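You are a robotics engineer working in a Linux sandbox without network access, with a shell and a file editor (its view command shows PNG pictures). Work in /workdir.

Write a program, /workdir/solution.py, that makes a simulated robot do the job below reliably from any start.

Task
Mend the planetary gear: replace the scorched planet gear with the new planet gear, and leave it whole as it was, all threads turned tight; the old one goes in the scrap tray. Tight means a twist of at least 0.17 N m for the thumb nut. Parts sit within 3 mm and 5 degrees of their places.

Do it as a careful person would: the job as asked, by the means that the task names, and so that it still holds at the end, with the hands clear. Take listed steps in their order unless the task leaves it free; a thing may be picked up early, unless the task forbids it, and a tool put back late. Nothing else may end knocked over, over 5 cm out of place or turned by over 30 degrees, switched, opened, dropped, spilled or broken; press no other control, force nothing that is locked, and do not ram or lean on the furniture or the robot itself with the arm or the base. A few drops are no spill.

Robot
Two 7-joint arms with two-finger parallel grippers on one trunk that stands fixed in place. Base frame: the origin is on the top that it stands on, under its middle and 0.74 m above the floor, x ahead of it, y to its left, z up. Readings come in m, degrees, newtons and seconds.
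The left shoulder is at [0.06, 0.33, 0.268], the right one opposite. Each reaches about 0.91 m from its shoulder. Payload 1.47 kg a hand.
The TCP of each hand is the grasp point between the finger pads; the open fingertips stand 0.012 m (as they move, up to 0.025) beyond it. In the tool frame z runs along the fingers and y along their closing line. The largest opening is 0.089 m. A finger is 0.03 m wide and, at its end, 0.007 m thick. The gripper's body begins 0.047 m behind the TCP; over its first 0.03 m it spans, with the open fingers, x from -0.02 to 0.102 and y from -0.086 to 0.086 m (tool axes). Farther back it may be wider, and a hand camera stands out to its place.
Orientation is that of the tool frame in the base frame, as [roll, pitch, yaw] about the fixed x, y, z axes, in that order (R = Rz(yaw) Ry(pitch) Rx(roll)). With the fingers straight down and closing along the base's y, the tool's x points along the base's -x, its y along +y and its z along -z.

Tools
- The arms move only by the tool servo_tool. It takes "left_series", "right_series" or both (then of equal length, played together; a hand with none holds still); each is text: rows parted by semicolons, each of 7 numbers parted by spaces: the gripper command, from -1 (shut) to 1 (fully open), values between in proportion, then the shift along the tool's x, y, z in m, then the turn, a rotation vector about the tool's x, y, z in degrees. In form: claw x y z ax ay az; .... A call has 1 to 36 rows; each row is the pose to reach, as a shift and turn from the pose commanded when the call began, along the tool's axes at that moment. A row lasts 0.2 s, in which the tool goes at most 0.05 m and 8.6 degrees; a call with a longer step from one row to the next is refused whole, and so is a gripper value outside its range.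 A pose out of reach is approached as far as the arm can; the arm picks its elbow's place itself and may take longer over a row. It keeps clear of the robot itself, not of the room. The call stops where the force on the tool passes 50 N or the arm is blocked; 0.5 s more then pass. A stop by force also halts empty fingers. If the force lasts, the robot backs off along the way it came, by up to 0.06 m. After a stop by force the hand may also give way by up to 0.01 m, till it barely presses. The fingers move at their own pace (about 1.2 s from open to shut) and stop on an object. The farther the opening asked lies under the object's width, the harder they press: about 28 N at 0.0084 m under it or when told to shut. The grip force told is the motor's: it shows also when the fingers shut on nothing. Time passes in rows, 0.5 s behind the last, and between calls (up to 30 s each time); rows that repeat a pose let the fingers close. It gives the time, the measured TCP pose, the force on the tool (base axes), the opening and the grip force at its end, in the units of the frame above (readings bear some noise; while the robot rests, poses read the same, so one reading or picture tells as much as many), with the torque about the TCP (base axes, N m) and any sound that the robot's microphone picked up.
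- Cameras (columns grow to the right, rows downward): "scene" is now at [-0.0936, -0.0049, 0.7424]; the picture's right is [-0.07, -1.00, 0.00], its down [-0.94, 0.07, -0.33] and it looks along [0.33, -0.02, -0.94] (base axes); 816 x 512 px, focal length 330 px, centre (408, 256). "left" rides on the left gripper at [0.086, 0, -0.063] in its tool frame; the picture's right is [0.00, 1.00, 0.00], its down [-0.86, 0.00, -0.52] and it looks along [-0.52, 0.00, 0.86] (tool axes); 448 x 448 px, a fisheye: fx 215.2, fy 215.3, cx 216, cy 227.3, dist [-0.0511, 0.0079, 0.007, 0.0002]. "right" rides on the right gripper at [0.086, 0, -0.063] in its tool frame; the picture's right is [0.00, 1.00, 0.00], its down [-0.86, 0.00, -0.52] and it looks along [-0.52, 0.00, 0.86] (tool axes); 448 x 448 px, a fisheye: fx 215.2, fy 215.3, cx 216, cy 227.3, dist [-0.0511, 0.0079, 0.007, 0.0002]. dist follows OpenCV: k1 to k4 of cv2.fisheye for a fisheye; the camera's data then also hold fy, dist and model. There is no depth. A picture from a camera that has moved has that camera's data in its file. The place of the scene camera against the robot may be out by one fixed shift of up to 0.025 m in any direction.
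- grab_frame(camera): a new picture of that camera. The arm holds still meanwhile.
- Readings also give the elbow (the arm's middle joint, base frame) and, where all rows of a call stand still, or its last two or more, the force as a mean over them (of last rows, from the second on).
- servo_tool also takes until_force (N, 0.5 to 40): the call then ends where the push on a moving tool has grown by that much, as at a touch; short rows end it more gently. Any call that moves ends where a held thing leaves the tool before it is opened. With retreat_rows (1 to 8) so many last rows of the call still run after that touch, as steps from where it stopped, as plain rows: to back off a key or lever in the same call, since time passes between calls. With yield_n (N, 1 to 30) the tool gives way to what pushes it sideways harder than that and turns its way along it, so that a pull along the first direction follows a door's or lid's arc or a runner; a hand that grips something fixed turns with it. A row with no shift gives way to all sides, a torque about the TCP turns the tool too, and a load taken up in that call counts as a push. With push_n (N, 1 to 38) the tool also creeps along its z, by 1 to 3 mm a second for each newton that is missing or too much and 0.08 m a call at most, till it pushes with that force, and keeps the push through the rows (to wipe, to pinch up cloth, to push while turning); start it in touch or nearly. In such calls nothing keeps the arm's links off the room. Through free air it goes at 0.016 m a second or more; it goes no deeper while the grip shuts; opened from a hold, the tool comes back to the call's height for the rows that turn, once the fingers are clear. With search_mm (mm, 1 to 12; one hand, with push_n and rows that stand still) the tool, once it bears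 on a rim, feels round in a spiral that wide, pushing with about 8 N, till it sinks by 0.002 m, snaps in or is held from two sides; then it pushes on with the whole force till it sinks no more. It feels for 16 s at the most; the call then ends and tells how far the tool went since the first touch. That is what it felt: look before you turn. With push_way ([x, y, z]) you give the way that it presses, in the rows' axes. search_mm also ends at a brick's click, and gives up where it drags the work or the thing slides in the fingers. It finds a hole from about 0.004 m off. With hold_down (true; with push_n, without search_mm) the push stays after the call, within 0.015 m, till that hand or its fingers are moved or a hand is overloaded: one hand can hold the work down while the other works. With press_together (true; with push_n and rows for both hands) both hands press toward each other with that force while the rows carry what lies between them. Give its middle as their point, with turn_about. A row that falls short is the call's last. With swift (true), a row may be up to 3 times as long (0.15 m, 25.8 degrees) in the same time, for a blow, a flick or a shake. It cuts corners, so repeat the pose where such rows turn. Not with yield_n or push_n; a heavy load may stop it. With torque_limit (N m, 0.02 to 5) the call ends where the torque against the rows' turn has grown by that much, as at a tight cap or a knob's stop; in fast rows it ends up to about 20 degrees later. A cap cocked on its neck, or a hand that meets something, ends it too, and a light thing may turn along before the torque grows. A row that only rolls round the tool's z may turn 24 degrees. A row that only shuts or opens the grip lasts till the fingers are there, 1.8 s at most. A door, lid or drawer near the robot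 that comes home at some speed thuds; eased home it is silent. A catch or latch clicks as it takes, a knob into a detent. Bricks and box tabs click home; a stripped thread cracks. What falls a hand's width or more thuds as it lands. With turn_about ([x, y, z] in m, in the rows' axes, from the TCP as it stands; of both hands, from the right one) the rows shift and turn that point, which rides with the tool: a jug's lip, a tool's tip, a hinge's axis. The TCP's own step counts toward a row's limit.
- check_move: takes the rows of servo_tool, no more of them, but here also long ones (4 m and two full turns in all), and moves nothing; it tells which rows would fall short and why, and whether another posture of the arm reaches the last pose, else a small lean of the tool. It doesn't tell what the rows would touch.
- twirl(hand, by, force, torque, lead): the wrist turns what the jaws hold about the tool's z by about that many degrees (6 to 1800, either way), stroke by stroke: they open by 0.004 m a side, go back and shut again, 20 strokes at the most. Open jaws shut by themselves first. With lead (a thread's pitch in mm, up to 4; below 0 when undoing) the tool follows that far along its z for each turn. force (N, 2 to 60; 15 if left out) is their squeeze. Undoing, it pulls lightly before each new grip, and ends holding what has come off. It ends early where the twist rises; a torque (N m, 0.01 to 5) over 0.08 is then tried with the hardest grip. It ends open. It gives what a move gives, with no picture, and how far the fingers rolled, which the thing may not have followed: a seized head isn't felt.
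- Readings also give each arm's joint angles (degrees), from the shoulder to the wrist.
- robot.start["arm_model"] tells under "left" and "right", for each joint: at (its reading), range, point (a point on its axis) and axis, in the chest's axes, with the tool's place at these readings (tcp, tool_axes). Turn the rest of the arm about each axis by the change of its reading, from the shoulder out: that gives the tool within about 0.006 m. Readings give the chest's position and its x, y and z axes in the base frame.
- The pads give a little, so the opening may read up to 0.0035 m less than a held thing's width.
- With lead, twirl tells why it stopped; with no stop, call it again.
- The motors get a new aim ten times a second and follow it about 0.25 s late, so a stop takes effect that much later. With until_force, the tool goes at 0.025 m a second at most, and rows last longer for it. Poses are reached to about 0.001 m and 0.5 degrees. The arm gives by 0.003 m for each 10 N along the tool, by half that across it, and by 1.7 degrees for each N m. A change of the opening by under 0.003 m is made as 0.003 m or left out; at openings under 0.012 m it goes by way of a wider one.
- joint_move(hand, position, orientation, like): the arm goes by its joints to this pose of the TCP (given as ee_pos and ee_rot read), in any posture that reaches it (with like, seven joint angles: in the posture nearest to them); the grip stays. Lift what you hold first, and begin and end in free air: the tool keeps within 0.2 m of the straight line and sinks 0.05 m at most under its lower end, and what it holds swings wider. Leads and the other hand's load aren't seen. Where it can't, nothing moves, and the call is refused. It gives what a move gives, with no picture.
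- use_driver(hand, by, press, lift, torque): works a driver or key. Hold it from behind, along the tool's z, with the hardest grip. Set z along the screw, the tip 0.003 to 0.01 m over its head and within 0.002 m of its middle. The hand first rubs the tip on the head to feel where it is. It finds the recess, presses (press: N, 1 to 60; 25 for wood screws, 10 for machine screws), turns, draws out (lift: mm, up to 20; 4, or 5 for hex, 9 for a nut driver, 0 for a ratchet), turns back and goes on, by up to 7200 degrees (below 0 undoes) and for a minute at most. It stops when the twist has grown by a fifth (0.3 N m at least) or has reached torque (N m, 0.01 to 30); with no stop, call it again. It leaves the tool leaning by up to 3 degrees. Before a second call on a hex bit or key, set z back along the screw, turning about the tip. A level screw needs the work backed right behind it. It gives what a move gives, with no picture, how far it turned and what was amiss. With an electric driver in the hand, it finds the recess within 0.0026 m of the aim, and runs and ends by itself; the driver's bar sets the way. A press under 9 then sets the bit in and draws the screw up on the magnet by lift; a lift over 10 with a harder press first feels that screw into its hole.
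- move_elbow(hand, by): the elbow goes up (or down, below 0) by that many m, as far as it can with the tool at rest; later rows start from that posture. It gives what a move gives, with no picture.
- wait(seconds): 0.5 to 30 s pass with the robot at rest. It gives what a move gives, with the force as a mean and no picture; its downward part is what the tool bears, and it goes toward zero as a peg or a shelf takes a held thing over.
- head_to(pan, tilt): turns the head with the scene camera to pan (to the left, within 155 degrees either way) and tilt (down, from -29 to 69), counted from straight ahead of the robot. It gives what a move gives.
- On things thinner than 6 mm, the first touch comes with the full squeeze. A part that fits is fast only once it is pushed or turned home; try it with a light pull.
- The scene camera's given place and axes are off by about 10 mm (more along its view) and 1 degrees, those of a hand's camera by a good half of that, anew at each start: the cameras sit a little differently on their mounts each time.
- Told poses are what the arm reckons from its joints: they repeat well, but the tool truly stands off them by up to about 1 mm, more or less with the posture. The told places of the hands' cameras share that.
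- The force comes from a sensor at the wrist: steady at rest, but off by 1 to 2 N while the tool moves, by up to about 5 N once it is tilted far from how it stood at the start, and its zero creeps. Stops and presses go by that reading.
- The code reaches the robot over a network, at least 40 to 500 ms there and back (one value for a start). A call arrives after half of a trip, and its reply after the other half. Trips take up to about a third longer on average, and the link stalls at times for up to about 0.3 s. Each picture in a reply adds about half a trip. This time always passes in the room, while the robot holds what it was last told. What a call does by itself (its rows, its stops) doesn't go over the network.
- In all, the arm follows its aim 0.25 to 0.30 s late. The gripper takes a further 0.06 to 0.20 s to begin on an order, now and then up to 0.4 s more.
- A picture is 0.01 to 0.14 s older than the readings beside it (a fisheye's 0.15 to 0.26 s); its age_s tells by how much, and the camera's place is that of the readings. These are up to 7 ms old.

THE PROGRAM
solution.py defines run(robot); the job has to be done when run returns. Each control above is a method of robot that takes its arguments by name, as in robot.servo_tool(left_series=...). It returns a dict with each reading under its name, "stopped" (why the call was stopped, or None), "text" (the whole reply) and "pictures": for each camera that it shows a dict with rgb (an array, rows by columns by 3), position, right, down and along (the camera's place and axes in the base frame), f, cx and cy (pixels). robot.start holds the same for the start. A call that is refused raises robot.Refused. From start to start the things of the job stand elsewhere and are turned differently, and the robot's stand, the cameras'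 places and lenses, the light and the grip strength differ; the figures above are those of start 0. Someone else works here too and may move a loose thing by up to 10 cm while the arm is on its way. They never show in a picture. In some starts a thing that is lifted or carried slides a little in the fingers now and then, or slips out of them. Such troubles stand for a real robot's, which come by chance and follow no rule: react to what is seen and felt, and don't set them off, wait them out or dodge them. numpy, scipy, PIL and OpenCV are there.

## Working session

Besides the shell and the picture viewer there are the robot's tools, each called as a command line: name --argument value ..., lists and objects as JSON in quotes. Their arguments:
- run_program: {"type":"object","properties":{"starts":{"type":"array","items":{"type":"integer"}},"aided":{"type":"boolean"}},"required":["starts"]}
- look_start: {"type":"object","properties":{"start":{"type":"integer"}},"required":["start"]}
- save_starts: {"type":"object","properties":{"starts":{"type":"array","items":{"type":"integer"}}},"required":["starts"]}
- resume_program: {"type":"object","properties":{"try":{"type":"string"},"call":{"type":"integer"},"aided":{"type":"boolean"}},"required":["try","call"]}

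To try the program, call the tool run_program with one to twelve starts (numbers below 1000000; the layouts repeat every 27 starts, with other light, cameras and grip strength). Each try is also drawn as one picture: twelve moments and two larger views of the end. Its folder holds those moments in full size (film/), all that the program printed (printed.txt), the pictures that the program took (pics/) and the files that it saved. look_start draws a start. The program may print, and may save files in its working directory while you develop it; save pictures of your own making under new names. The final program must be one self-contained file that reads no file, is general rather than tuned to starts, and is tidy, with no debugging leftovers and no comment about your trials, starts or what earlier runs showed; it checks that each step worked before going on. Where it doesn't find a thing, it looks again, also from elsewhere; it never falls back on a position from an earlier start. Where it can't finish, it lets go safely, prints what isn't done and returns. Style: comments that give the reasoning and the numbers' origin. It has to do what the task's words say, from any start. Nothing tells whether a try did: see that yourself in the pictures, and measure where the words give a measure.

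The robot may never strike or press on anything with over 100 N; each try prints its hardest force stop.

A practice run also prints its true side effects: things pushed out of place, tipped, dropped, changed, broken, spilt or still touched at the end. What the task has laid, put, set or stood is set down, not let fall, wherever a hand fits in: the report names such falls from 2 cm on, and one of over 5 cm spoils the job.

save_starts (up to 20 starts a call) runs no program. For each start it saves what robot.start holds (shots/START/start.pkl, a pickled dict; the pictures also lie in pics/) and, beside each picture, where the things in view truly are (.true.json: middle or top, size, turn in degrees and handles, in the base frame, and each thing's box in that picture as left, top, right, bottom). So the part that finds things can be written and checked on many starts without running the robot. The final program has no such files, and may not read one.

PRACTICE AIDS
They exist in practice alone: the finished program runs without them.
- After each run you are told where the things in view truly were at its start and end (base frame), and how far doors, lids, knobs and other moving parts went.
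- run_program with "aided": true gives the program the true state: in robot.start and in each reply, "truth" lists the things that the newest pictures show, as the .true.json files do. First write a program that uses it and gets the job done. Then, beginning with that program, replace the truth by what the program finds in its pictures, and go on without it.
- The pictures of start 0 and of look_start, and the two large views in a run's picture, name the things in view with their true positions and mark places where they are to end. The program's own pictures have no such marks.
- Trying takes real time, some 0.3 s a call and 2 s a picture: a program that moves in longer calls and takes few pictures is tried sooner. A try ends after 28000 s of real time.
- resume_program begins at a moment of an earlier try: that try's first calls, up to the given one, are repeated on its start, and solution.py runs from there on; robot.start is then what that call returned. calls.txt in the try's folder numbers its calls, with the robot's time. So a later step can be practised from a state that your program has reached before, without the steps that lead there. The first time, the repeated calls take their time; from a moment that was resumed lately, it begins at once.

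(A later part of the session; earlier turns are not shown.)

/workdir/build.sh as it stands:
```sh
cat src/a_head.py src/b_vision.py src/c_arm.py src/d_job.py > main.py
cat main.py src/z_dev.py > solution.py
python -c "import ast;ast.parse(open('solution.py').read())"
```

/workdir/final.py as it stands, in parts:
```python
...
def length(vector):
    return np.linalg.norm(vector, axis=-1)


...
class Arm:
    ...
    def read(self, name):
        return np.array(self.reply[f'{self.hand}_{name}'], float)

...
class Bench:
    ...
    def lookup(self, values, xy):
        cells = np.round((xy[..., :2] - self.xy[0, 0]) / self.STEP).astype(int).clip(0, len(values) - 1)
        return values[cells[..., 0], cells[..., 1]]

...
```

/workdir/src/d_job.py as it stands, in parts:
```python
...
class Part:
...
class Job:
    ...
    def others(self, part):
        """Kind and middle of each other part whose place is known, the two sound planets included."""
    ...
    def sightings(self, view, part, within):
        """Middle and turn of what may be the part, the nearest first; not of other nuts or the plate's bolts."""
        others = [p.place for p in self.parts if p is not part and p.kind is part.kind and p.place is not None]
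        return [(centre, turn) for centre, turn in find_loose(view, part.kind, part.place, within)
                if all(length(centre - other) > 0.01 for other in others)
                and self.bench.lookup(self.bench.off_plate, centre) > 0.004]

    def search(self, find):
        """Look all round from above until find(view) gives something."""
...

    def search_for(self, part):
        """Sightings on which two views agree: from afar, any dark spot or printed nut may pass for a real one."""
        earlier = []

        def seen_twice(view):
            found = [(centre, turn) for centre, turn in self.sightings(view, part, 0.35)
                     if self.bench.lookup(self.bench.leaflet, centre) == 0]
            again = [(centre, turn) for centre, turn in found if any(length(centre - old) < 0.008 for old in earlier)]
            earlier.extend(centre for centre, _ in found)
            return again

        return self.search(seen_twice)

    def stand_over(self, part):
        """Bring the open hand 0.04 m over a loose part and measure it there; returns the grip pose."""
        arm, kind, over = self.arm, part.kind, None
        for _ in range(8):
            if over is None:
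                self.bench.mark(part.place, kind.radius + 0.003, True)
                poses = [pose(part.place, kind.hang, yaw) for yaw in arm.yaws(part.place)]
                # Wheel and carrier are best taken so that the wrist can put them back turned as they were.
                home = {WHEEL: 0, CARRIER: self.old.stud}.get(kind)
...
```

```bash
cd /workdir; sed -n 420,900p src/d_job.py
```

```text
            self.park()

    # ------------------------------------------------------------ getting back what has gone astray

    def look_round(self, near):
        """Views of a place from three sides; close to the robot's body, from further off."""
        arm, views = self.arm, []
        for yaw in (-80, 0, 80):
            with contextlib.suppress(OutOfReach):
                self.approach([pose(near + share * (arm.centre + [0.05, 0] - near), 0.135, yaw * swing)
                               for share in (0, 0.25, 0.5) for swing in (1, 0.6)], WIDE)
                views.append(arm.look())
                self.bench.renew(views[-1], near)
        for view in views:
            self.bench.add(view)
        return views

    def confirm(self, test, near):
        """Whether a view of a place passes the test: from where the hand is, or else from another side."""
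        return test(self.arm.look()) or any(map(test, self.look_round(near)))

    def lie_in(self, views, part, near):
        """The part's middle and axes as these views show them, or None."""
        kind, bench, seat = part.kind, self.bench, self.seat(part)
        if kind is NUT and length(seat - near) < 0.05:
            # It may be perched on its stud, 5 mm up. Two views must show its bore and the face round that.
            tops = [(view, find_top(view, NUT, seat, NUT.seat + 0.005, 0.002)) for view in views]
            if sum(top is not None and shows_face(view, top, NUT.seat + 0.005) for view, top in tops) > 1:
                return np.r_[seat, NUT.seat + NUT.height / 2], np.eye(3)
        # Things of a like colour say neither yes nor no, nor does what may hide a small nut.
        spin = Rotation.from_euler('z', self.carrier.turn, degrees=True).as_matrix()
        alike = [1.1 * solid(other) @ spin.T + middle for other, middle in self.others(part)
                 if kind in (other, NUT) or {other, kind} == {NEW, CARRIER}]
        alike += {NUT: [[drum(bench.corners, 0.002, 0, PLATE_TOP)]],
                  WHEEL: [[drum([bench.tray], length(TRAY_HALF), 0, TRAY_RIM)]]}.get(kind, [])
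        for view, piece in itertools.product(views, itertools.chain(*alike)):
            view.hide(piece)
        barred = (bench.unknown() > 0.036) | (bench.leaflet > 0) | (kind is NUT) & (bench.off_plate < 0.005)
        return find_lying(views, kind, near, lambda places: bench.lookup(barred, places),
                          lambda place: bench.lookup(bench.off_plate, place) > 0) if len(views) > 1 else None

    def locate(self, part):
        """Find a part however it lies: first where it was last, then all over the mat in reach."""
        last, tiles = part.place, grid(self.arm.centre, 0.3, 0.15).reshape(-1, 2)
        on_mat = self.bench.lookup(ndimage.uniform_filter(1. * self.bench.free, 37), tiles) > 0.15
        # Behind the mast the forearm would come low over things that no camera has seen.
        tiles = tiles[on_mat & (tiles[:, 0] > -0.05) | (length(tiles - self.arm.centre) < 0.01)]
        for near in [last, *sorted(tiles, key=lambda tile: length(tile - last))]:
            lie = self.lie_in(self.look_round(near), part, near)
            if lie and length(lie[0][:2] - near) > 0.04:
                lie = self.lie_in(self.look_round(lie[0][:2]), part, lie[0][:2])
            if lie:
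                part.place = lie[0][:2]
                return lie
        raise Lost(f'the {part.kind.name} is nowhere to be seen')

    def grips(self, part, middle, axes):
        """Ways to take a part that lies anyhow, the best first, as (pose, hold, width)."""
        yaws, ways = self.arm.yaws(middle, 11.25), []
        by_width = {2 * piece[0]: [way for yaw in yaws for pitch in PITCHES
                                   if (way := best_grip(part, middle, axes, piece, yaw, pitch))]
                    for piece in part.kind.stack if piece[0] > 0.01}
        if part.kind is NUT and abs(axes[2, 2]) < 0.5:
            # Resting on both foot and head, it measures 0.0276 from end to end.
            by_width[0.0276 if axes[2, 2] > 0.2 else NUT.height] = end_grips(part, middle, axes, yaws)
        for width, some in by_width.items():
            if some:
                crowding = self.crowding([at for _, at, _ in some], part, width + CLEARANCE)
                # Past the 5 mm to spare the hand would bump into something, which no righting makes up for.
                crowding += 3 * (crowding - 0.005).clip(0)
                ways += [(cost + more + part.balked(at, width), at, hold, width)
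                         for (cost, at, hold), more in zip(some, crowding)]
        return [way[1:] for way in sorted(ways, key=lambda way: way[0])]

    def make_room(self, part):
        """Move away a parked part that leaves no room for a finger beside this one."""
        def move_aside(other):
            self.stand_on_mat(other)
            self.pick_up(other)
            self.park()

        gaps = [(length(other.place - part.place) - other.kind.radius - part.kind.radius, other) for other in self.parts
                if other is not self.old and other.place is not None and not other.astray]
        gap, nearest = min(gaps, key=lambda pair: pair[0], default=(np.inf, None))
        if gap < 0.022:
            note('MAKE ROOM', nearest.kind.name, gap)
            self.bench.mark(part.place, part.kind.radius + 0.004, False)
            self.persist(move_aside, nearest)

    def retrieve(self, part):
        """Get hold of a part that has gone astray or is hard to get at."""
        if len(part.balks) > 2:
            self.make_room(part)
        arm, kind = self.arm, part.kind
        middle, axes = self.locate(part)
        note('FALLEN', kind.name, middle, axes[:, 2])
        if length(middle[:2] - self.seat(part)) < 0.012 and middle[2] < kind.seat + kind.height / 2 + 0.006:
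            if kind is CARRIER:
                part.turn = azimuth(axes[:, 0])
            return self.take_off(part)
        self.bench.mark(middle[:2], kind.radius + 0.004, True)
        for at, hold, width in self.grips(part, middle, axes):
            with contextlib.suppress(OutOfReach):
                self.approach([at], width + CLEARANCE)
                break
        else:
            raise OutOfReach(f'the {kind.name} lies where the hand does not get at it')
        note('grip', at, hold.hang, hold.offset, hold.pitch, width)
        part.balks.append((at[3:], width))
        arm.lower(at[2] + 0.008)
        landed = arm.touch(at[2], 3, 0.002)
        if landed > at[2] + 0.006:
            raise Trouble('the hand met something on its way down')
        if arm.reply['stopped']:
            arm.rise(landed + 0.002)
        hold.hang += self.close_on(kind, width, 0.005)[2] - at[2]
        self.hold = hold
        self.pull_free(at[2] + 0.03)
        part.astray, part.balks, part.rounds = False, [], part.rounds + (axes[2, 2] < 0.9)

    # ------------------------------------------------------------ putting down

    def free_spots(self, part):
        """Spots on the mat with room for the part and the fingers, the handiest first."""
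        xy, kind = self.bench.xy, part.kind
        spare = self.room(part) - max(kind.radius, kind.opening / 2 + 0.014)
        # An upright hand needs 0.2 m from the arms' bases and 0.12 m from the mast;
        # with 0.09 m more, the part is still in reach after someone has moved it.
        leeway = np.min([length(xy) - 0.12] + [length(xy - arm.base) - 0.2 for arm in self.arms], 0)
        # What is put down aslant may topple, and the hand then needs room all round to right it.
        plenty = 0.022 + 0.0006 * abs(self.hold.pitch) + 0.03 * (kind is NUT and part.rounds > 0)
        cost = length(xy - self.seat(part)) - 3 * np.minimum(spare, plenty) - np.minimum(leeway, 0.09)
        # The hand's body sweeps 0.14 m round the TCP, from 0.08 m up.
        cost += ndimage.gaussian_filter(1. * (self.bench.leaflet > 0.08), 0.07 / Bench.STEP)
        cost[(spare < 0.006) | (leeway < 0) | (xy[..., 0] < 0.05)] = np.inf
        while np.isfinite(cost.min()):
            spot = xy.reshape(-1, 2)[cost.argmin()]
            cost[length(xy - spot) < 0.025] = np.inf
            yield spot

    def set_down(self, at):
        """Lower the part until it is borne, let go and draw back; returns the pose at which it was let go."""
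        arm = self.arm
        # A part may have slid down by 6 mm in the fingers, and a perched one sits as much too high in them.
        # One that is held aslant may have swung as well.
        arm.lower(at[2] + 0.008 + 0.0004 * abs(self.hold.pitch))
        arm.touch(at[2] - 0.012, 2, 0.002)
        end = arm.pose()
        note('set down', self.hold.part.kind.name, end[2] - at[2], bool(arm.reply['stopped']))
        arm.fingers(arm.read('finger_gap') + 0.016)
        self.hold = None
        arm.lift(end[2] + 0.04)
        return end

    def park(self):
        """Stand the part in the hand on a free spot of the mat."""
        hold, arm = self.hold, self.arm
        part, kind = hold.part, hold.part.kind
        for spot, _ in zip(self.free_spots(part), range(25)):
            poses = self.ranked([hold.tool_pose(spot, 0, yaw) for yaw in arm.yaws(spot)], part, 0.004)
            # What keeps falling back is laid another way round each time, which opens other grips on it.
            first = 3 * max(part.rounds - 2, 0) % max(len(poses), 1)
            try:
                at = self.approach((poses[first:] + poses[:first])[:6])
            except OutOfReach:
                continue
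            view, now = arm.look(), arm.pose()
            view.hide(now[:3] + hold.points() * [1.3, 1.3, 1] @ tool_axes(now).T)
            self.bench.renew(view, spot)
            if self.bench.lookup(self.room(part), spot) > kind.radius + 0.004:
                break
        else:
            raise Trouble(f'there is no room to put the {kind.name} down')
        note('over spot', kind.name, spot, at[3], now[2] - at[2])
        # Should something unseen be in the way, the next try goes elsewhere.
        self.bench.mark(spot, 0.015, False)
        end = self.set_down(at)
        part.place, part.turn = end[:2] + turned(hold.offset, end[3]), end[3] + hold.turn
        # What a steeply pitched hand has put down may lie anyhow, and needs a look from all sides.
        found = self.sightings(arm.look(), part, 0.03) if abs(hold.pitch) < 20 else []
        note('parked', found, part.place, part.turn)
        if not found:
            raise Astray(f'the {kind.name} is not seen to stand where it was put')
        part.place, part.rounds = found[0][0], 0

    def tray_poses(self, centre, turn):
        """Ways to hold the old planet on the tray's floor, upright if that can be reached.

        Close to an arm's base the hand must lean away from it; the planet then stands on its rim.
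        """
        hold, poses, costs = self.hold, [], []
        base = min((arm.base for arm in self.arms), key=lambda base: length(centre - base))
        play = TRAY_HALF - 0.003 - 0.025 - 0.008  # less the wall, the planet and a margin
        away = turned(centre - base, -turn)
        for share in (0, 1):
            spot = centre + turned(share * play * np.clip(2 * away / length(away), -1, 1), turn)
            for tilt in (0, 12, 24, 34):
                for yaw in np.arange(-88, 89, 22):
                    at = pose(spot, 0, yaw, *(tilt * unit(azimuth(base - centre) - yaw)))
                    at[:3] -= tool_axes(at) @ [hold.offset[0], -hold.offset[1], hold.hang]
                    at[2] += TRAY_FLOOR + 0.025 * math.sin(math.radians(tilt))
                    poses.append(at)
                    costs.append(tilt * 3e-4 + share * 2e-3 + abs(yaw) * 2e-5)
        costs = costs + np.maximum(self.crowding(poses, self.old, OLD.opening) - 0.007, 0)
        return [poses[k] for k in np.argsort(costs)]

    def in_tray(self, view):
        """Whether this view shows the old planet in the tray."""
        tray = find_tray(view, self.bench.tray, 0.13)
        if tray is None:
            return False
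        inside = grid((0, 0), TRAY_HALF[0], 0.002)
        brown = view.masks(tray[0] + turned(inside, tray[1]), TRAY_FLOOR + OLD.waist)['brown']
        area = (brown & (abs(inside) < TRAY_HALF - 0.003).all(-1)).sum() * 0.002 ** 2
        note('in tray', area / (math.pi * OLD.radius ** 2))
        return area > 0.7 * math.pi * OLD.radius ** 2

    def has_fallen_in(self, part):
        """Whether the old planet has slipped into the tray and may stay as it lies.

        One that leans on the rim is laid in anew, unless three tries have not got it out.
        """
        views = self.look_round(part.place)
        if not any(map(self.in_tray, views)):
            return False
        self.falls_in += 1
        lie = self.lie_in(views, part, self.bench.tray)
        note('fallen in', lie)
        # Flat on the floor its middle is 0.016 high, and on the rim 0.024 or more.
        return lie is None or lie[0][2] < 0.021 or self.falls_in > 3

    def scrap(self, part):
        """Lay the old planet in the tray."""
        arm = self.arm
        if part.astray and self.has_fallen_in(part):
            return
        if part.place is None:
            self.take_off(part)
        else:
            self.stand_on_mat(part)
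            self.pick_up(part)
        tray, at = (self.bench.tray, 0), None
        for _ in range(6):
            if at is None:
                at = self.approach(self.tray_poses(*tray))
            view, now = arm.look(), arm.pose()
            view.hide(now[:3] + self.hold.points() * [1.3, 1.3, 1] @ tool_axes(now).T)
            found = find_tray(view, self.bench.tray, 0.13)
            note('tray', tray, found, at, now[2] - at[2])
            if found is None:
                # The search goes high, so the planet waits on the mat meanwhile.
                self.park()
                found = self.search(lambda view: find_tray(view, self.bench.tray, 0.4))
                if found is None:
                    raise Trouble('the scrap tray is not to be seen')
                self.pick_up(part)
            elif length(found[0] - tray[0]) < 0.005 and abs(wrap(found[1] - tray[1], 180)) < 9:
                break
            tray, self.bench.tray, at = found, found[0], None
        else:
            raise Trouble('the scrap tray does not stay in its place')
        part.place = self.set_down(at)[:2]
        arm.lift(TRAVEL)
        if not self.confirm(self.in_tray, part.place):
            raise Astray('the scorched planet is not in the tray')

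    # ------------------------------------------------------------ putting together

    def hover(self, yaws):
        """Hold the part over its seat and see that it has not slid; returns the yaw and the view."""
        hold, kind = self.hold, self.hold.part.kind
        at = self.approach([hold.tool_pose(self.seat(hold.part), kind.seat, yaw) for yaw in yaws])
        view, seen = self.inspect(hold.part, hold.hang)
        note('hover', kind.name, hold.offset, seen, self.arm.pose()[2] - hold.hang)
        # From one camera a slide along the fingers looks like one across them, so the grip is made anew.
        if seen is None or length(seen - hold.offset) > 0.0012:
            raise Trouble(f'the {kind.name} has slid in the fingers')
        hold.offset = seen
        return at[3], view

    def probe(self, yaw, rim, inside, force):
        """Find the hole: set the part down, a little aside each time, until its foot passes below
        `inside`. It is lifted off the rim between tries, as dragging would tilt it in the fingers."""
        arm, hold = self.arm, self.hold
        for aside in PROBES:
            arm.settle(hold.tool_pose(self.seat(hold.part) + aside, rim + 0.003, yaw))
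            foot = arm.touch(hold.hang + inside - 0.004, force, 0.002) - hold.hang
            note('probe', hold.part.kind.name, aside, 'foot', foot, 'F', arm.read('ft_force'))
            if foot < inside:
                return
            if foot > rim + 0.0012:
                # Nothing stands higher than the rim, so the part must reach lower than it did.
                hold.hang += foot - rim
                raise Trouble(f'the {hold.part.kind.name} has shifted in the fingers')
            arm.rise(hold.hang + rim + 0.004, 0.01)
        raise Trouble(f'the {hold.part.kind.name} does not find its place')

    def wiggle_home(self, swings):
        """Lower the part on its pin. Where teeth or studs bear it, rock it until it drops in."""
        arm, hold = self.arm, self.hold
        seat = hold.part.kind.seat
        for swing in (0, *swings):
            if swing:
                turns = swing * np.array([1, 2, 3, 2, 1, 0, -1, -2, -3, -2, -1, 0]) / 3
                arm.play([(SHUT, arm.aim + TURN * by) for by in turns], push_n=3)
            foot = arm.touch(hold.hang + seat - 0.003, 4) - hold.hang
            note('home', hold.part.kind.name, swing, foot - seat, 'F', arm.read('ft_force'))
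            if foot < seat + 0.0015:
                return
        raise Trouble(f'the {hold.part.kind.name} does not go home')

    def hand_over(self):
        """From here on the gear holds the part: after a mishap it must be taken off like any other."""
        self.hold.part.place, self.hold = None, None

    def let_go(self, kind):
        self.arm.fingers(kind.opening)
        self.arm.rise(TRAVEL, 0.02)

    def check_top(self, part, within):
        """Seen aslant, a part that sits too high seems shifted by over half as much."""
        seat = self.seat(part)

        def sits(view):
            top = find_top(view, part.kind, seat, part.kind.seat)
            note('fitted', part.kind.name, None if top is None else top - seat)
            return top is not None and length(top - seat) < within

        if not self.confirm(sits, seat):
            raise Trouble(f'the {part.kind.name} does not sit in its place')

    def turn_in_hand(self, view):
        at, hold = self.arm.pose(), self.hold
        return find_turn(view, hold.part.kind, at[:2] + turned(hold.offset, at[3]), at[2] - hold.hang)

    def fit_planet(self, part):
        arm, tooth = self.arm, 360 / TEETH
        yaw, view = self.hover(self.like_yaws(part.stud, 180))
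        mesh, turn, seen = meshing_turn(view, arm.centre, part.stud), yaw + self.hold.turn, self.turn_in_hand(view)
        note('planet turn', None if seen is None else wrap(seen - turn, tooth))
        # It may have turned as it was gripped, but between the fingers its teeth show only to 2 degrees.
        if seen is not None and abs(wrap(seen - turn, tooth)) > 2.5:
            turn = seen
        # The bronze bush, 0.038 high, is the tight place; the other gears' teeth come 8 mm lower.
        self.probe(yaw + wrap(mesh - turn, tooth), 0.038, 0.033, 3)
        self.wiggle_home((5, 10, 10))
        self.hand_over()
        # Rocking drives the other gears as well, so the planet turns them back to where they stood.
        for _ in range(3):
            off = wrap(meshing_turn(arm.look(), arm.centre, part.stud) - self.mesh, tooth)
            note('train off', off)
            if abs(off) < 2:
                break
            arm.play([(SHUT, arm.aim - TURN * off)] * 2)
        self.let_go(NEW)

    def fit_carrier(self, part):
        arm, hold, stud = self.arm, self.hold, self.nuts[0].stud
        # Its arms are alike, but where the wrist easily allows it each goes back on its own stud.
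        yaw, view = self.hover(sorted(self.like_yaws(stud - hold.turn, 120),
                                      key=lambda yaw: abs(yaw) > 100 or abs(wrap(yaw + hold.turn - stud)) > 60))
        turn = self.turn_in_hand(view)
        note('carrier turn', None if turn is None else wrap(stud - turn, 120))
        if turn is not None:
            yaw += wrap(stud - turn, 120)
        self.probe(yaw, SHAFT_TOP, SHAFT_TOP - 0.006, 3)
        arm.lower(hold.hang + STUD_TOP + 0.003)
        self.wiggle_home((2, 4, 7))
        self.hand_over()
        self.let_go(CARRIER)
        # Turned far enough, it would have come down just as deep beside the studs.
        turn = find_turn(arm.look(), CARRIER, arm.centre, CARRIER.seat)
        note('fitted carrier', None if turn is None else wrap(stud - turn, 120))
        part.turn = stud if turn is None else turn
        if abs(wrap(part.turn - stud, 120)) > 4:
            raise Trouble('the carrier has missed the studs')

    def fit_wheel(self, part):
        """The wheel snaps onto the shaft at about 18 N; at 27 N the pads would slip down it."""
        arm, hang, flute = self.arm, self.hold.hang, 360 / FLUTES
        yaw, view = self.hover([float(np.clip(wrap(-self.hold.turn), -limit, limit)) for limit in (120, 86, 0)])
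        note('wheel turn', self.ridge, yaw + self.hold.turn, wrap(self.ridge - self.turn_in_hand(view), flute))
        # A fall may have turned it. It has no mark, so it is as it was once its flutes stand where they stood.
        yaw += 0 if self.ridge is None else wrap(self.ridge - self.turn_in_hand(view), flute)
        if not arm.can(roll(arm.aim, yaw - arm.aim[3])):
            yaw -= math.copysign(flute, yaw)
        self.probe(yaw, SHAFT_TOP, SHAFT_TOP - 0.003, 4)
        arm.touch(hang + WHEEL.seat - 0.003, 4)
        arm.play([(SHUT, arm.aim)] * 12, push_n=24)
        snapped = 'snap' in arm.reply['text']
        note('wheel', snapped, arm.pose()[2] - hang - WHEEL.seat, arm.read('ft_force'))
        arm.play([(SHUT, arm.aim + UP * GIVE * arm.read('ft_force')[2])] * 2)
        if not snapped and not arm.holds_fast():
            raise Trouble('the hand wheel does not snap on')
        self.hand_over()
        part.turn = 0
        self.let_go(WHEEL)
        self.check_top(part, 0.003)

    def fit_nut(self, part):
        arm, hold = self.arm, self.hold
        self.hover([STROKE / 2])
        self.probe(STROKE / 2, STUD_TOP, STUD_TOP - 0.0017, 3)
        if not arm.can(roll(arm.aim, -STROKE)):
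            raise OutOfReach('the wrist has no room to turn the nut')
        self.hand_over()
        # 1 mm too deep is a push of 3 N, which makes the thread catch.
        begin = arm.aim - UP * 0.001
        # The 5.7 mm of thread take 15 strokes; the last ones go slowly, to stop soon at the seat.
        for stroke in range(24):
            path = line(begin, begin - TURN * STROKE, turn=23.9 if stroke < 11 else 10)
            stopped = arm.play([(SHUT, at) for at in [begin, *path]], **({} if stroke < 11 else {'torque_limit': 0.16}))
            if stroke == 3 and not arm.holds_fast():
                self.hold, part.place = hold, self.seat(part)
                raise Trouble('the thread of a thumb nut does not catch')
            begin = pose(self.seat(part), max(begin[2] - LEAD * STROKE / 360, NUT.seat + hold.hang), STROKE / 2)
            self.wind_back(begin)
            if stopped:
                note('screw', stroke)
                part.twist = self.tighten()
                if part.twist:
                    break
                self.wind_back(begin)
        else:
            raise Trouble('a thumb nut does not come tight')
        self.let_go(NUT)
        self.check_top(part, 0.0015)

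    def wind_back(self, begin):
        """Let go of the nut, turn the wrist back and grip anew."""
        arm = self.arm
        back = [arm.aim, *roll(arm.aim, begin[3] - arm.aim[3]), begin]
        arm.play([(NUT.opening, at) for at in back] + [(SHUT, begin)])

    def tighten(self):
        """Turn on in steps of 4 degrees (0.04 N m each) until the twist is safely over 0.17 N m.

        A reading scatters by 0.02 N m and may be off by 0.03. Under a weak grip the pads ride over
        the nut's facets, so there it is the peak that counts. Returns that twist, or 0 short of it.
        """
        arm, twists, peak = self.arm, [0], 0
        for step in range(30):
            arm.play([(SHUT, arm.aim - TURN * 4)])
            twists.append(float(arm.read('torque')[2]))
            peak = max(peak, np.mean(twists[-2:]))
            if peak > (0.265 if step < 20 else 0.225):
                note('tighten', ' '.join('%.2f' % t for t in twists))
                return peak
        note('tighten FAILED', ' '.join('%.2f' % t for t in twists))
        return 0.0

    def fit(self, part):
        """Put a part into the gear. It is always taken from the mat, where the grip can be measured."""
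        self.stand_on_mat(part)
        self.pick_up(part)
        {NEW: self.fit_planet, CARRIER: self.fit_carrier, NUT: self.fit_nut, WHEEL: self.fit_wheel}[part.kind](part)

    # ------------------------------------------------------------ the whole

    def draw_back(self, part):
        """Open the fingers just enough to be free of the part, and go straight up."""
        arm = self.arm
        arm.fingers(min(max(part.kind.opening, arm.read('finger_gap') + 0.008), WIDE))
        arm.lift(TRAVEL)
        # Yawing a pitched hand would wind the arm up into its joints' ends.
        arm.play([(arm.opening, at) for at in line(arm.aim, pose(arm.aim, *arm.aim[2:4]))])

    def persist(self, step, part):
        """Do a step. After a mishap get clear, and go at it again from wherever the part is by then."""
        mishap, change_arms = None, False
        for attempt in range(1, ATTEMPTS + 1):
            try:
                if mishap and self.hold is None:
                    self.draw_back(part)
                elif mishap:
                    self.park()
                if change_arms:
                    self.bring_in(self.arms[self.arm is self.arms[0]], self.bench.centre)
                    change_arms = False
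                elif self.arm.tangled():
                    self.bring_in(self.arm, self.bench.centre)
```

```bash
cd /workdir; sed -n 900,1000p src/d_job.py; cat src/z_dev.py; ls runs | tail -30
```

```text
                    self.bring_in(self.arm, self.bench.centre)
                if self.arm.centre is None:
                    self.calibrate(self.bench.centre)
                return step(part)
            except (Trouble, self.robot.Refused) as trouble:
                note('MISHAP', part.kind.name, repr(trouble))
                print(f'Mishap with the {part.kind.name}: {trouble}')
                if isinstance(trouble, Astray):
                    if self.hold is not None or part.place is None:
                        part.place = self.arm.pose()[:2]
                    self.hold, part.astray = None, True
                elif mishap and self.hold is None and part.place is not None:
                    part.astray = True
                # Where one arm fails again and again, the other brings its own posture and camera.
                change_arms |= isinstance(trouble, OutOfReach) or attempt % 6 == 0
                mishap = trouble
        raise mishap

    def work(self):
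        """Returns what is left undone."""
        steps = [(f'take off the {part.kind.name}', self.stand_on_mat, part)
                 for part in (self.wheel, *self.nuts, self.carrier)]
        steps += [('scrap the scorched planet', self.scrap, self.old)]
        steps += [(f'fit the {part.kind.name}', self.fit, part)
                  for part in (self.new, self.carrier, *self.nuts, self.wheel)]
        try:
            self.survey()
            while steps:
                self.persist(*steps[0][1:])
                steps.pop(0)
        except Exception as trouble:  # whatever it is, the hand must still let go safely
            note('GIVE UP', repr(trouble), traceback.format_exc()[-150:])
            print('Giving up:', trouble)
        return [text for text, _, _ in steps]

    def leave(self):
        """Put down what may still be in the hand, and take the arm away."""
        arm = self.arm
        with contextlib.suppress(Trouble, self.robot.Refused):
            if self.hold is not None:
                for _ in range(4):
                    arm.touch(arm.aim[2] - 0.04, 3)
                    if arm.reply['stopped']:
                        break
        with contextlib.suppress(Trouble, self.robot.Refused):
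            arm.fingers(min(arm.read('finger_gap') + 0.012, WIDE))
            arm.stand_by()


def run(robot):
    job = Job(robot)
    undone = job.work()
    if job.arm is not None:
        job.leave()
    if undone:
        print('Not done:', ', '.join(undone))
    else:
        print('The planetary gear is mended. Thumb nuts:', ', '.join(f'{nut.twist:.2f} N m' for nut in job.nuts))


# ======== development recorder (not part of the final program)
import pickle, traceback
_LOG = open('log.txt', 'w', buffering=1)
_STATE = {'t': 0, 'n': 0, 'pic': 0}


def _fmt(v):
    if isinstance(v, np.ndarray):
        return '[' + ' '.join('%.4f' % x if abs(x) < 0.5 else '%.2f' % x if abs(x) < 1 else '%.1f' % x for x in v.ravel()) + ']'
    if isinstance(v, (np.floating, float)):
        return '%.4f' % v
    if isinstance(v, (tuple, list)):
        return '(' + ', '.join(_fmt(x) for x in v) + ')'
    return str(v)[:160]


def note(*a):
    if a[0] == 'margin':
        import sys
        f, who = sys._getframe(1), []
        while f and len(who) < 6: who.append(f.f_code.co_name); f = f.f_back
        a += ('@' + next((w for w in who if w in ('stand_over', 'park', 'hover', 'pick_up', 'take_off', 'sits', 'find_studs', 'search', 'take_stock', 'fit_carrier', 'fit_planet', 'lie_in', 'in_tray', 'scrap', 'retrieve', 'calibrate')), who[1]),)
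    print('%4.0fs c%d p%d' % (_STATE['t'], _STATE['n'], _STATE['pic']), *map(_fmt, a), file=_LOG)


class _Recorder:
    def __init__(self, robot):
        self._robot, self.start, self.Refused = robot, robot.start, robot.Refused
        self._file = open('record.pkl', 'wb')
        pickle.dump(('start', {}, dict(robot.start)), self._file)

    def __getattr__(self, name):
        def call(**kw):
            _STATE['n'] += 1
            try:
                r = getattr(self._robot, name)(**kw)
            except self._robot.Refused as e:
                note('REFUSED', name, str(e))
                pickle.dump((name, kw, str(e)), self._file)
                raise
            _STATE['t'] = r.get('t', _STATE['t'])
            _STATE['pic'] += name == 'grab_frame'
            pickle.dump((name, kw, dict(r)), self._file)
            self._file.flush()
            st = r.get('stopped')
            if st and 'until_force' not in kw:
                note('STOPPED', name, st)
            sound = [l for l in r['text'].split('\n') if 'sound' in l.lower() or 'hear' in l.lower()]
            if sound:
                note('SOUND', sound)
            return r
        return call


_run = run


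def run(robot):
    try:
        _run(_Recorder(robot))
        note('END')
    except Exception as e:
        note('CRASH', repr(e))
        traceback.print_exc(file=_LOG)
        print('CRASH', repr(e)[:200])
052_start135
052_start136
052_start137
052_start138
052_start139
052_start140
053_start0
053_start1
053_start13
053_start16
053_start22
053_start4
053_start7
053_start9
054_start141
054_start142
054_start143
054_start144
054_start145
054_start146
054_start147
054_start148
054_start149
054_start150
054_start151
054_start152
055_start0
055_start16
055_start22
055_start8
```

```bash
cd /workdir; python - <<'E'
p='src/d_job.py'; s=open(p).read()
old=s[s.index("    def search_for(self, part):"):s.index("    def stand_over(self, part):")]
new='''    def search_for(self, part):
        """Sightings on which two views agree, off the leaflet and the other parts.

        From afar any dark spot, a printed nut or the carrier's hub may pass for a nut.
        """
        earlier = []

        def seen_twice(view):
            found = [(centre, turn) for centre, turn in self.sightings(view, part, 0.35)
                     if self.bench.lookup(self.bench.leaflet, centre) == 0
                     and all(length(centre - middle[:2]) > kind.radius + 0.01 for kind, middle in self.others(part))]
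            again = [(centre, turn) for centre, turn in found if any(length(centre - old) < 0.008 for old in earlier)]
            earlier.extend(centre for centre, _ in found)
            return again

        return self.search(seen_twice)

'''
open(p,'w').write(s.replace(old,new))
E
sh build.sh && python dev/final.py && cp final.py solution.py && cp final.py old/final_v15.py && rm -rf old/src_v15 && cp -r src old/src_v15
awk 'length>120' solution.py | head; diff old/final_v14.py solution.py
python - <<'E'
# the new search on made-up sightings: one on the parked carrier, one seen once, one seen twice
import numpy as np, types, solution as S
j=S.Job.__new__(S.Job)
j.wheel,j.carrier,j.old,j.new=S.Part(S.WHEEL),S.Part(S.CARRIER,place=np.array([.3,.2])),S.Part(S.OLD,stud=0),S.Part(S.NEW,place=np.array([.2,-.3]))
j.nuts=[S.Part(S.NUT,stud=120*k,place=np.array([.2+.07*k,-.2])) for k in range(3)]
j.parts=[j.wheel,*j.nuts,j.carrier,j.old,j.new]
j.arm=types.SimpleNamespace(centre=np.array([.35,0.]))
j.bench=types.SimpleNamespace(leaflet=None,lookup=lambda a,b:0)
views=[[(np.array([.305,.2]),0),(np.array([.1,.1]),0)],[(np.array([.305,.2]),0),(np.array([.15,-.25]),0)],[(np.array([.305,.2]),0),(np.array([.152,-.25]),0)]]
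j.sightings=lambda v,p,w:v
j.search=lambda f: next((r for r in map(f,views) if r),None)
print(j.search_for(j.nuts[0]))
E
```

```text
never called run
1911 lines
1241,1242c1241,1242
<     def sight(self, view, part, within):
<         """The part's middle and turn in this view. Other nuts and the plate's bolts are passed over."""
---
>     def sightings(self, view, part, within):
>         """Middle and turn of what may be the part, the nearest first; not of other nuts or the plate's bolts."""
1244,1247c1244,1246
<         found = [(centre, turn) for centre, turn in find_loose(view, part.kind, part.place, within)
<                  if all(length(centre - other) > 0.01 for other in others)
<                  and self.bench.lookup(self.bench.off_plate, centre) > 0.004]
<         return found[0] if found else None
---
>         return [(centre, turn) for centre, turn in find_loose(view, part.kind, part.place, within)
>                 if all(length(centre - other) > 0.01 for other in others)
>                 and self.bench.lookup(self.bench.off_plate, centre) > 0.004]
1260a1260,1276
>     def search_for(self, part):
>         """Sightings on which two views agree, off the leaflet and the other parts.
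> 
>         From afar any dark spot, a printed nut or the carrier's hub may pass for a nut.
>         """
>         earlier = []
> 
>         def seen_twice(view):
>             found = [(centre, turn) for centre, turn in self.sightings(view, part, 0.35)
>                      if self.bench.lookup(self.bench.leaflet, centre) == 0
>                      and all(length(centre - middle[:2]) > kind.radius + 0.01 for kind, middle in self.others(part))]
>             again = [(centre, turn) for centre, turn in found if any(length(centre - old) < 0.008 for old in earlier)]
>             earlier.extend(centre for centre, _ in found)
>             return again
> 
>         return self.search(seen_twice)
> 
1275,1278c1291,1294
<             found = self.sight(view, part, 0.13)
<             if found is None:
<                 found, over = self.search(lambda view: self.sight(view, part, 0.35)), None
<                 if found is None:
---
>             found = self.sightings(view, part, 0.13)
>             if not found:
>                 found, over = self.search_for(part), None
>                 if not found:
1280c1296,1297
<             if length(found[0] - part.place) > 0.012:
---
>             place, turn = found[0]
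>             if length(place - part.place) > 0.012:
1283c1300
<             part.place = found[0]
---
>             part.place = place
1286c1303
<                 part.turn += wrap(found[1] - part.turn, 120)
---
>                 part.turn += wrap(turn - part.turn, 120)
1554,1555c1571,1572
<         found = self.sight(arm.look(), part, 0.03) if abs(hold.pitch) < 20 else None
<         if found is None:
---
>         found = self.sightings(arm.look(), part, 0.03) if abs(hold.pitch) < 20 else []
>         if not found:
1557c1574
<         part.place, part.rounds = found[0], 0
---
>         part.place, part.rounds = found[0][0], 0
[(array([ 0.152, -0.25 ]), 0)]
```

```bash
cd /workdir; grep -n -i -E "\b(trial|tries|earlier run|runs? |start [0-9]|debug|todo|hack|truth|aided|open\(|pickle|imwrite|\.save)" solution.py | head -20; sed -n 1,40p solution.py
```

```text
691:        """Run (opening, pose) rows; returns why they were stopped, if they were."""
954:        Reaching far, it runs level from the wrist towards the arm's base. By the arm's model the wrist is
1610:        One that leans on the rim is laid in anew, unless three tries have not got it out.
1669:        `inside`. It is lifted off the rim between tries, as dragging would tilt it in the fingers."""
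"""Replace the scorched planet of a planetary gear.

The hand wheel, the three thumb nuts and the carrier come off and are stood on the mat, the
scorched planet goes into the scrap tray, and the new planet and the rest go on in reverse order.
The fits leave about 0.5 mm of play while the hand camera sits up to 10 mm off its told place, so
the camera is first calibrated on the ring gear. Every loose part is looked for afresh before it
is gripped, and every fit is checked by the height at which the part comes to rest.

Lengths are in m and angles in degrees, in the base frame. The top of the bench is z = 0.
"""
import contextlib
import functools
import itertools
import math
from dataclasses import dataclass, field, replace

import cv2
import numpy as np
from scipy import ndimage
from scipy.optimize import least_squares
from scipy.spatial.transform import Rotation


@dataclass(frozen=True, eq=False)
class Kind:
    """The measures of one kind of part, as calibrated pictures and the fingers give them.

    Heights count from its foot.
    """
    name: str
    colour: str     # the mask of View.masks that shows it
    height: float   # of its top face
    waist: float    # height of its widest outline
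    radius: float   # of that outline
    bore: float     # radius of the hole in its top face, 0 where there is none
    width: float    # across the place where the fingers take it
    hang: float     # TCP height for the grip: the fingertips end 0.025 below, clear of what is wider
    opening: float  # of the fingers on their way down round it
    seat: float     # height of its foot in the assembled gear
    stack: tuple    # its round pieces: radius, bottom and top of each
```

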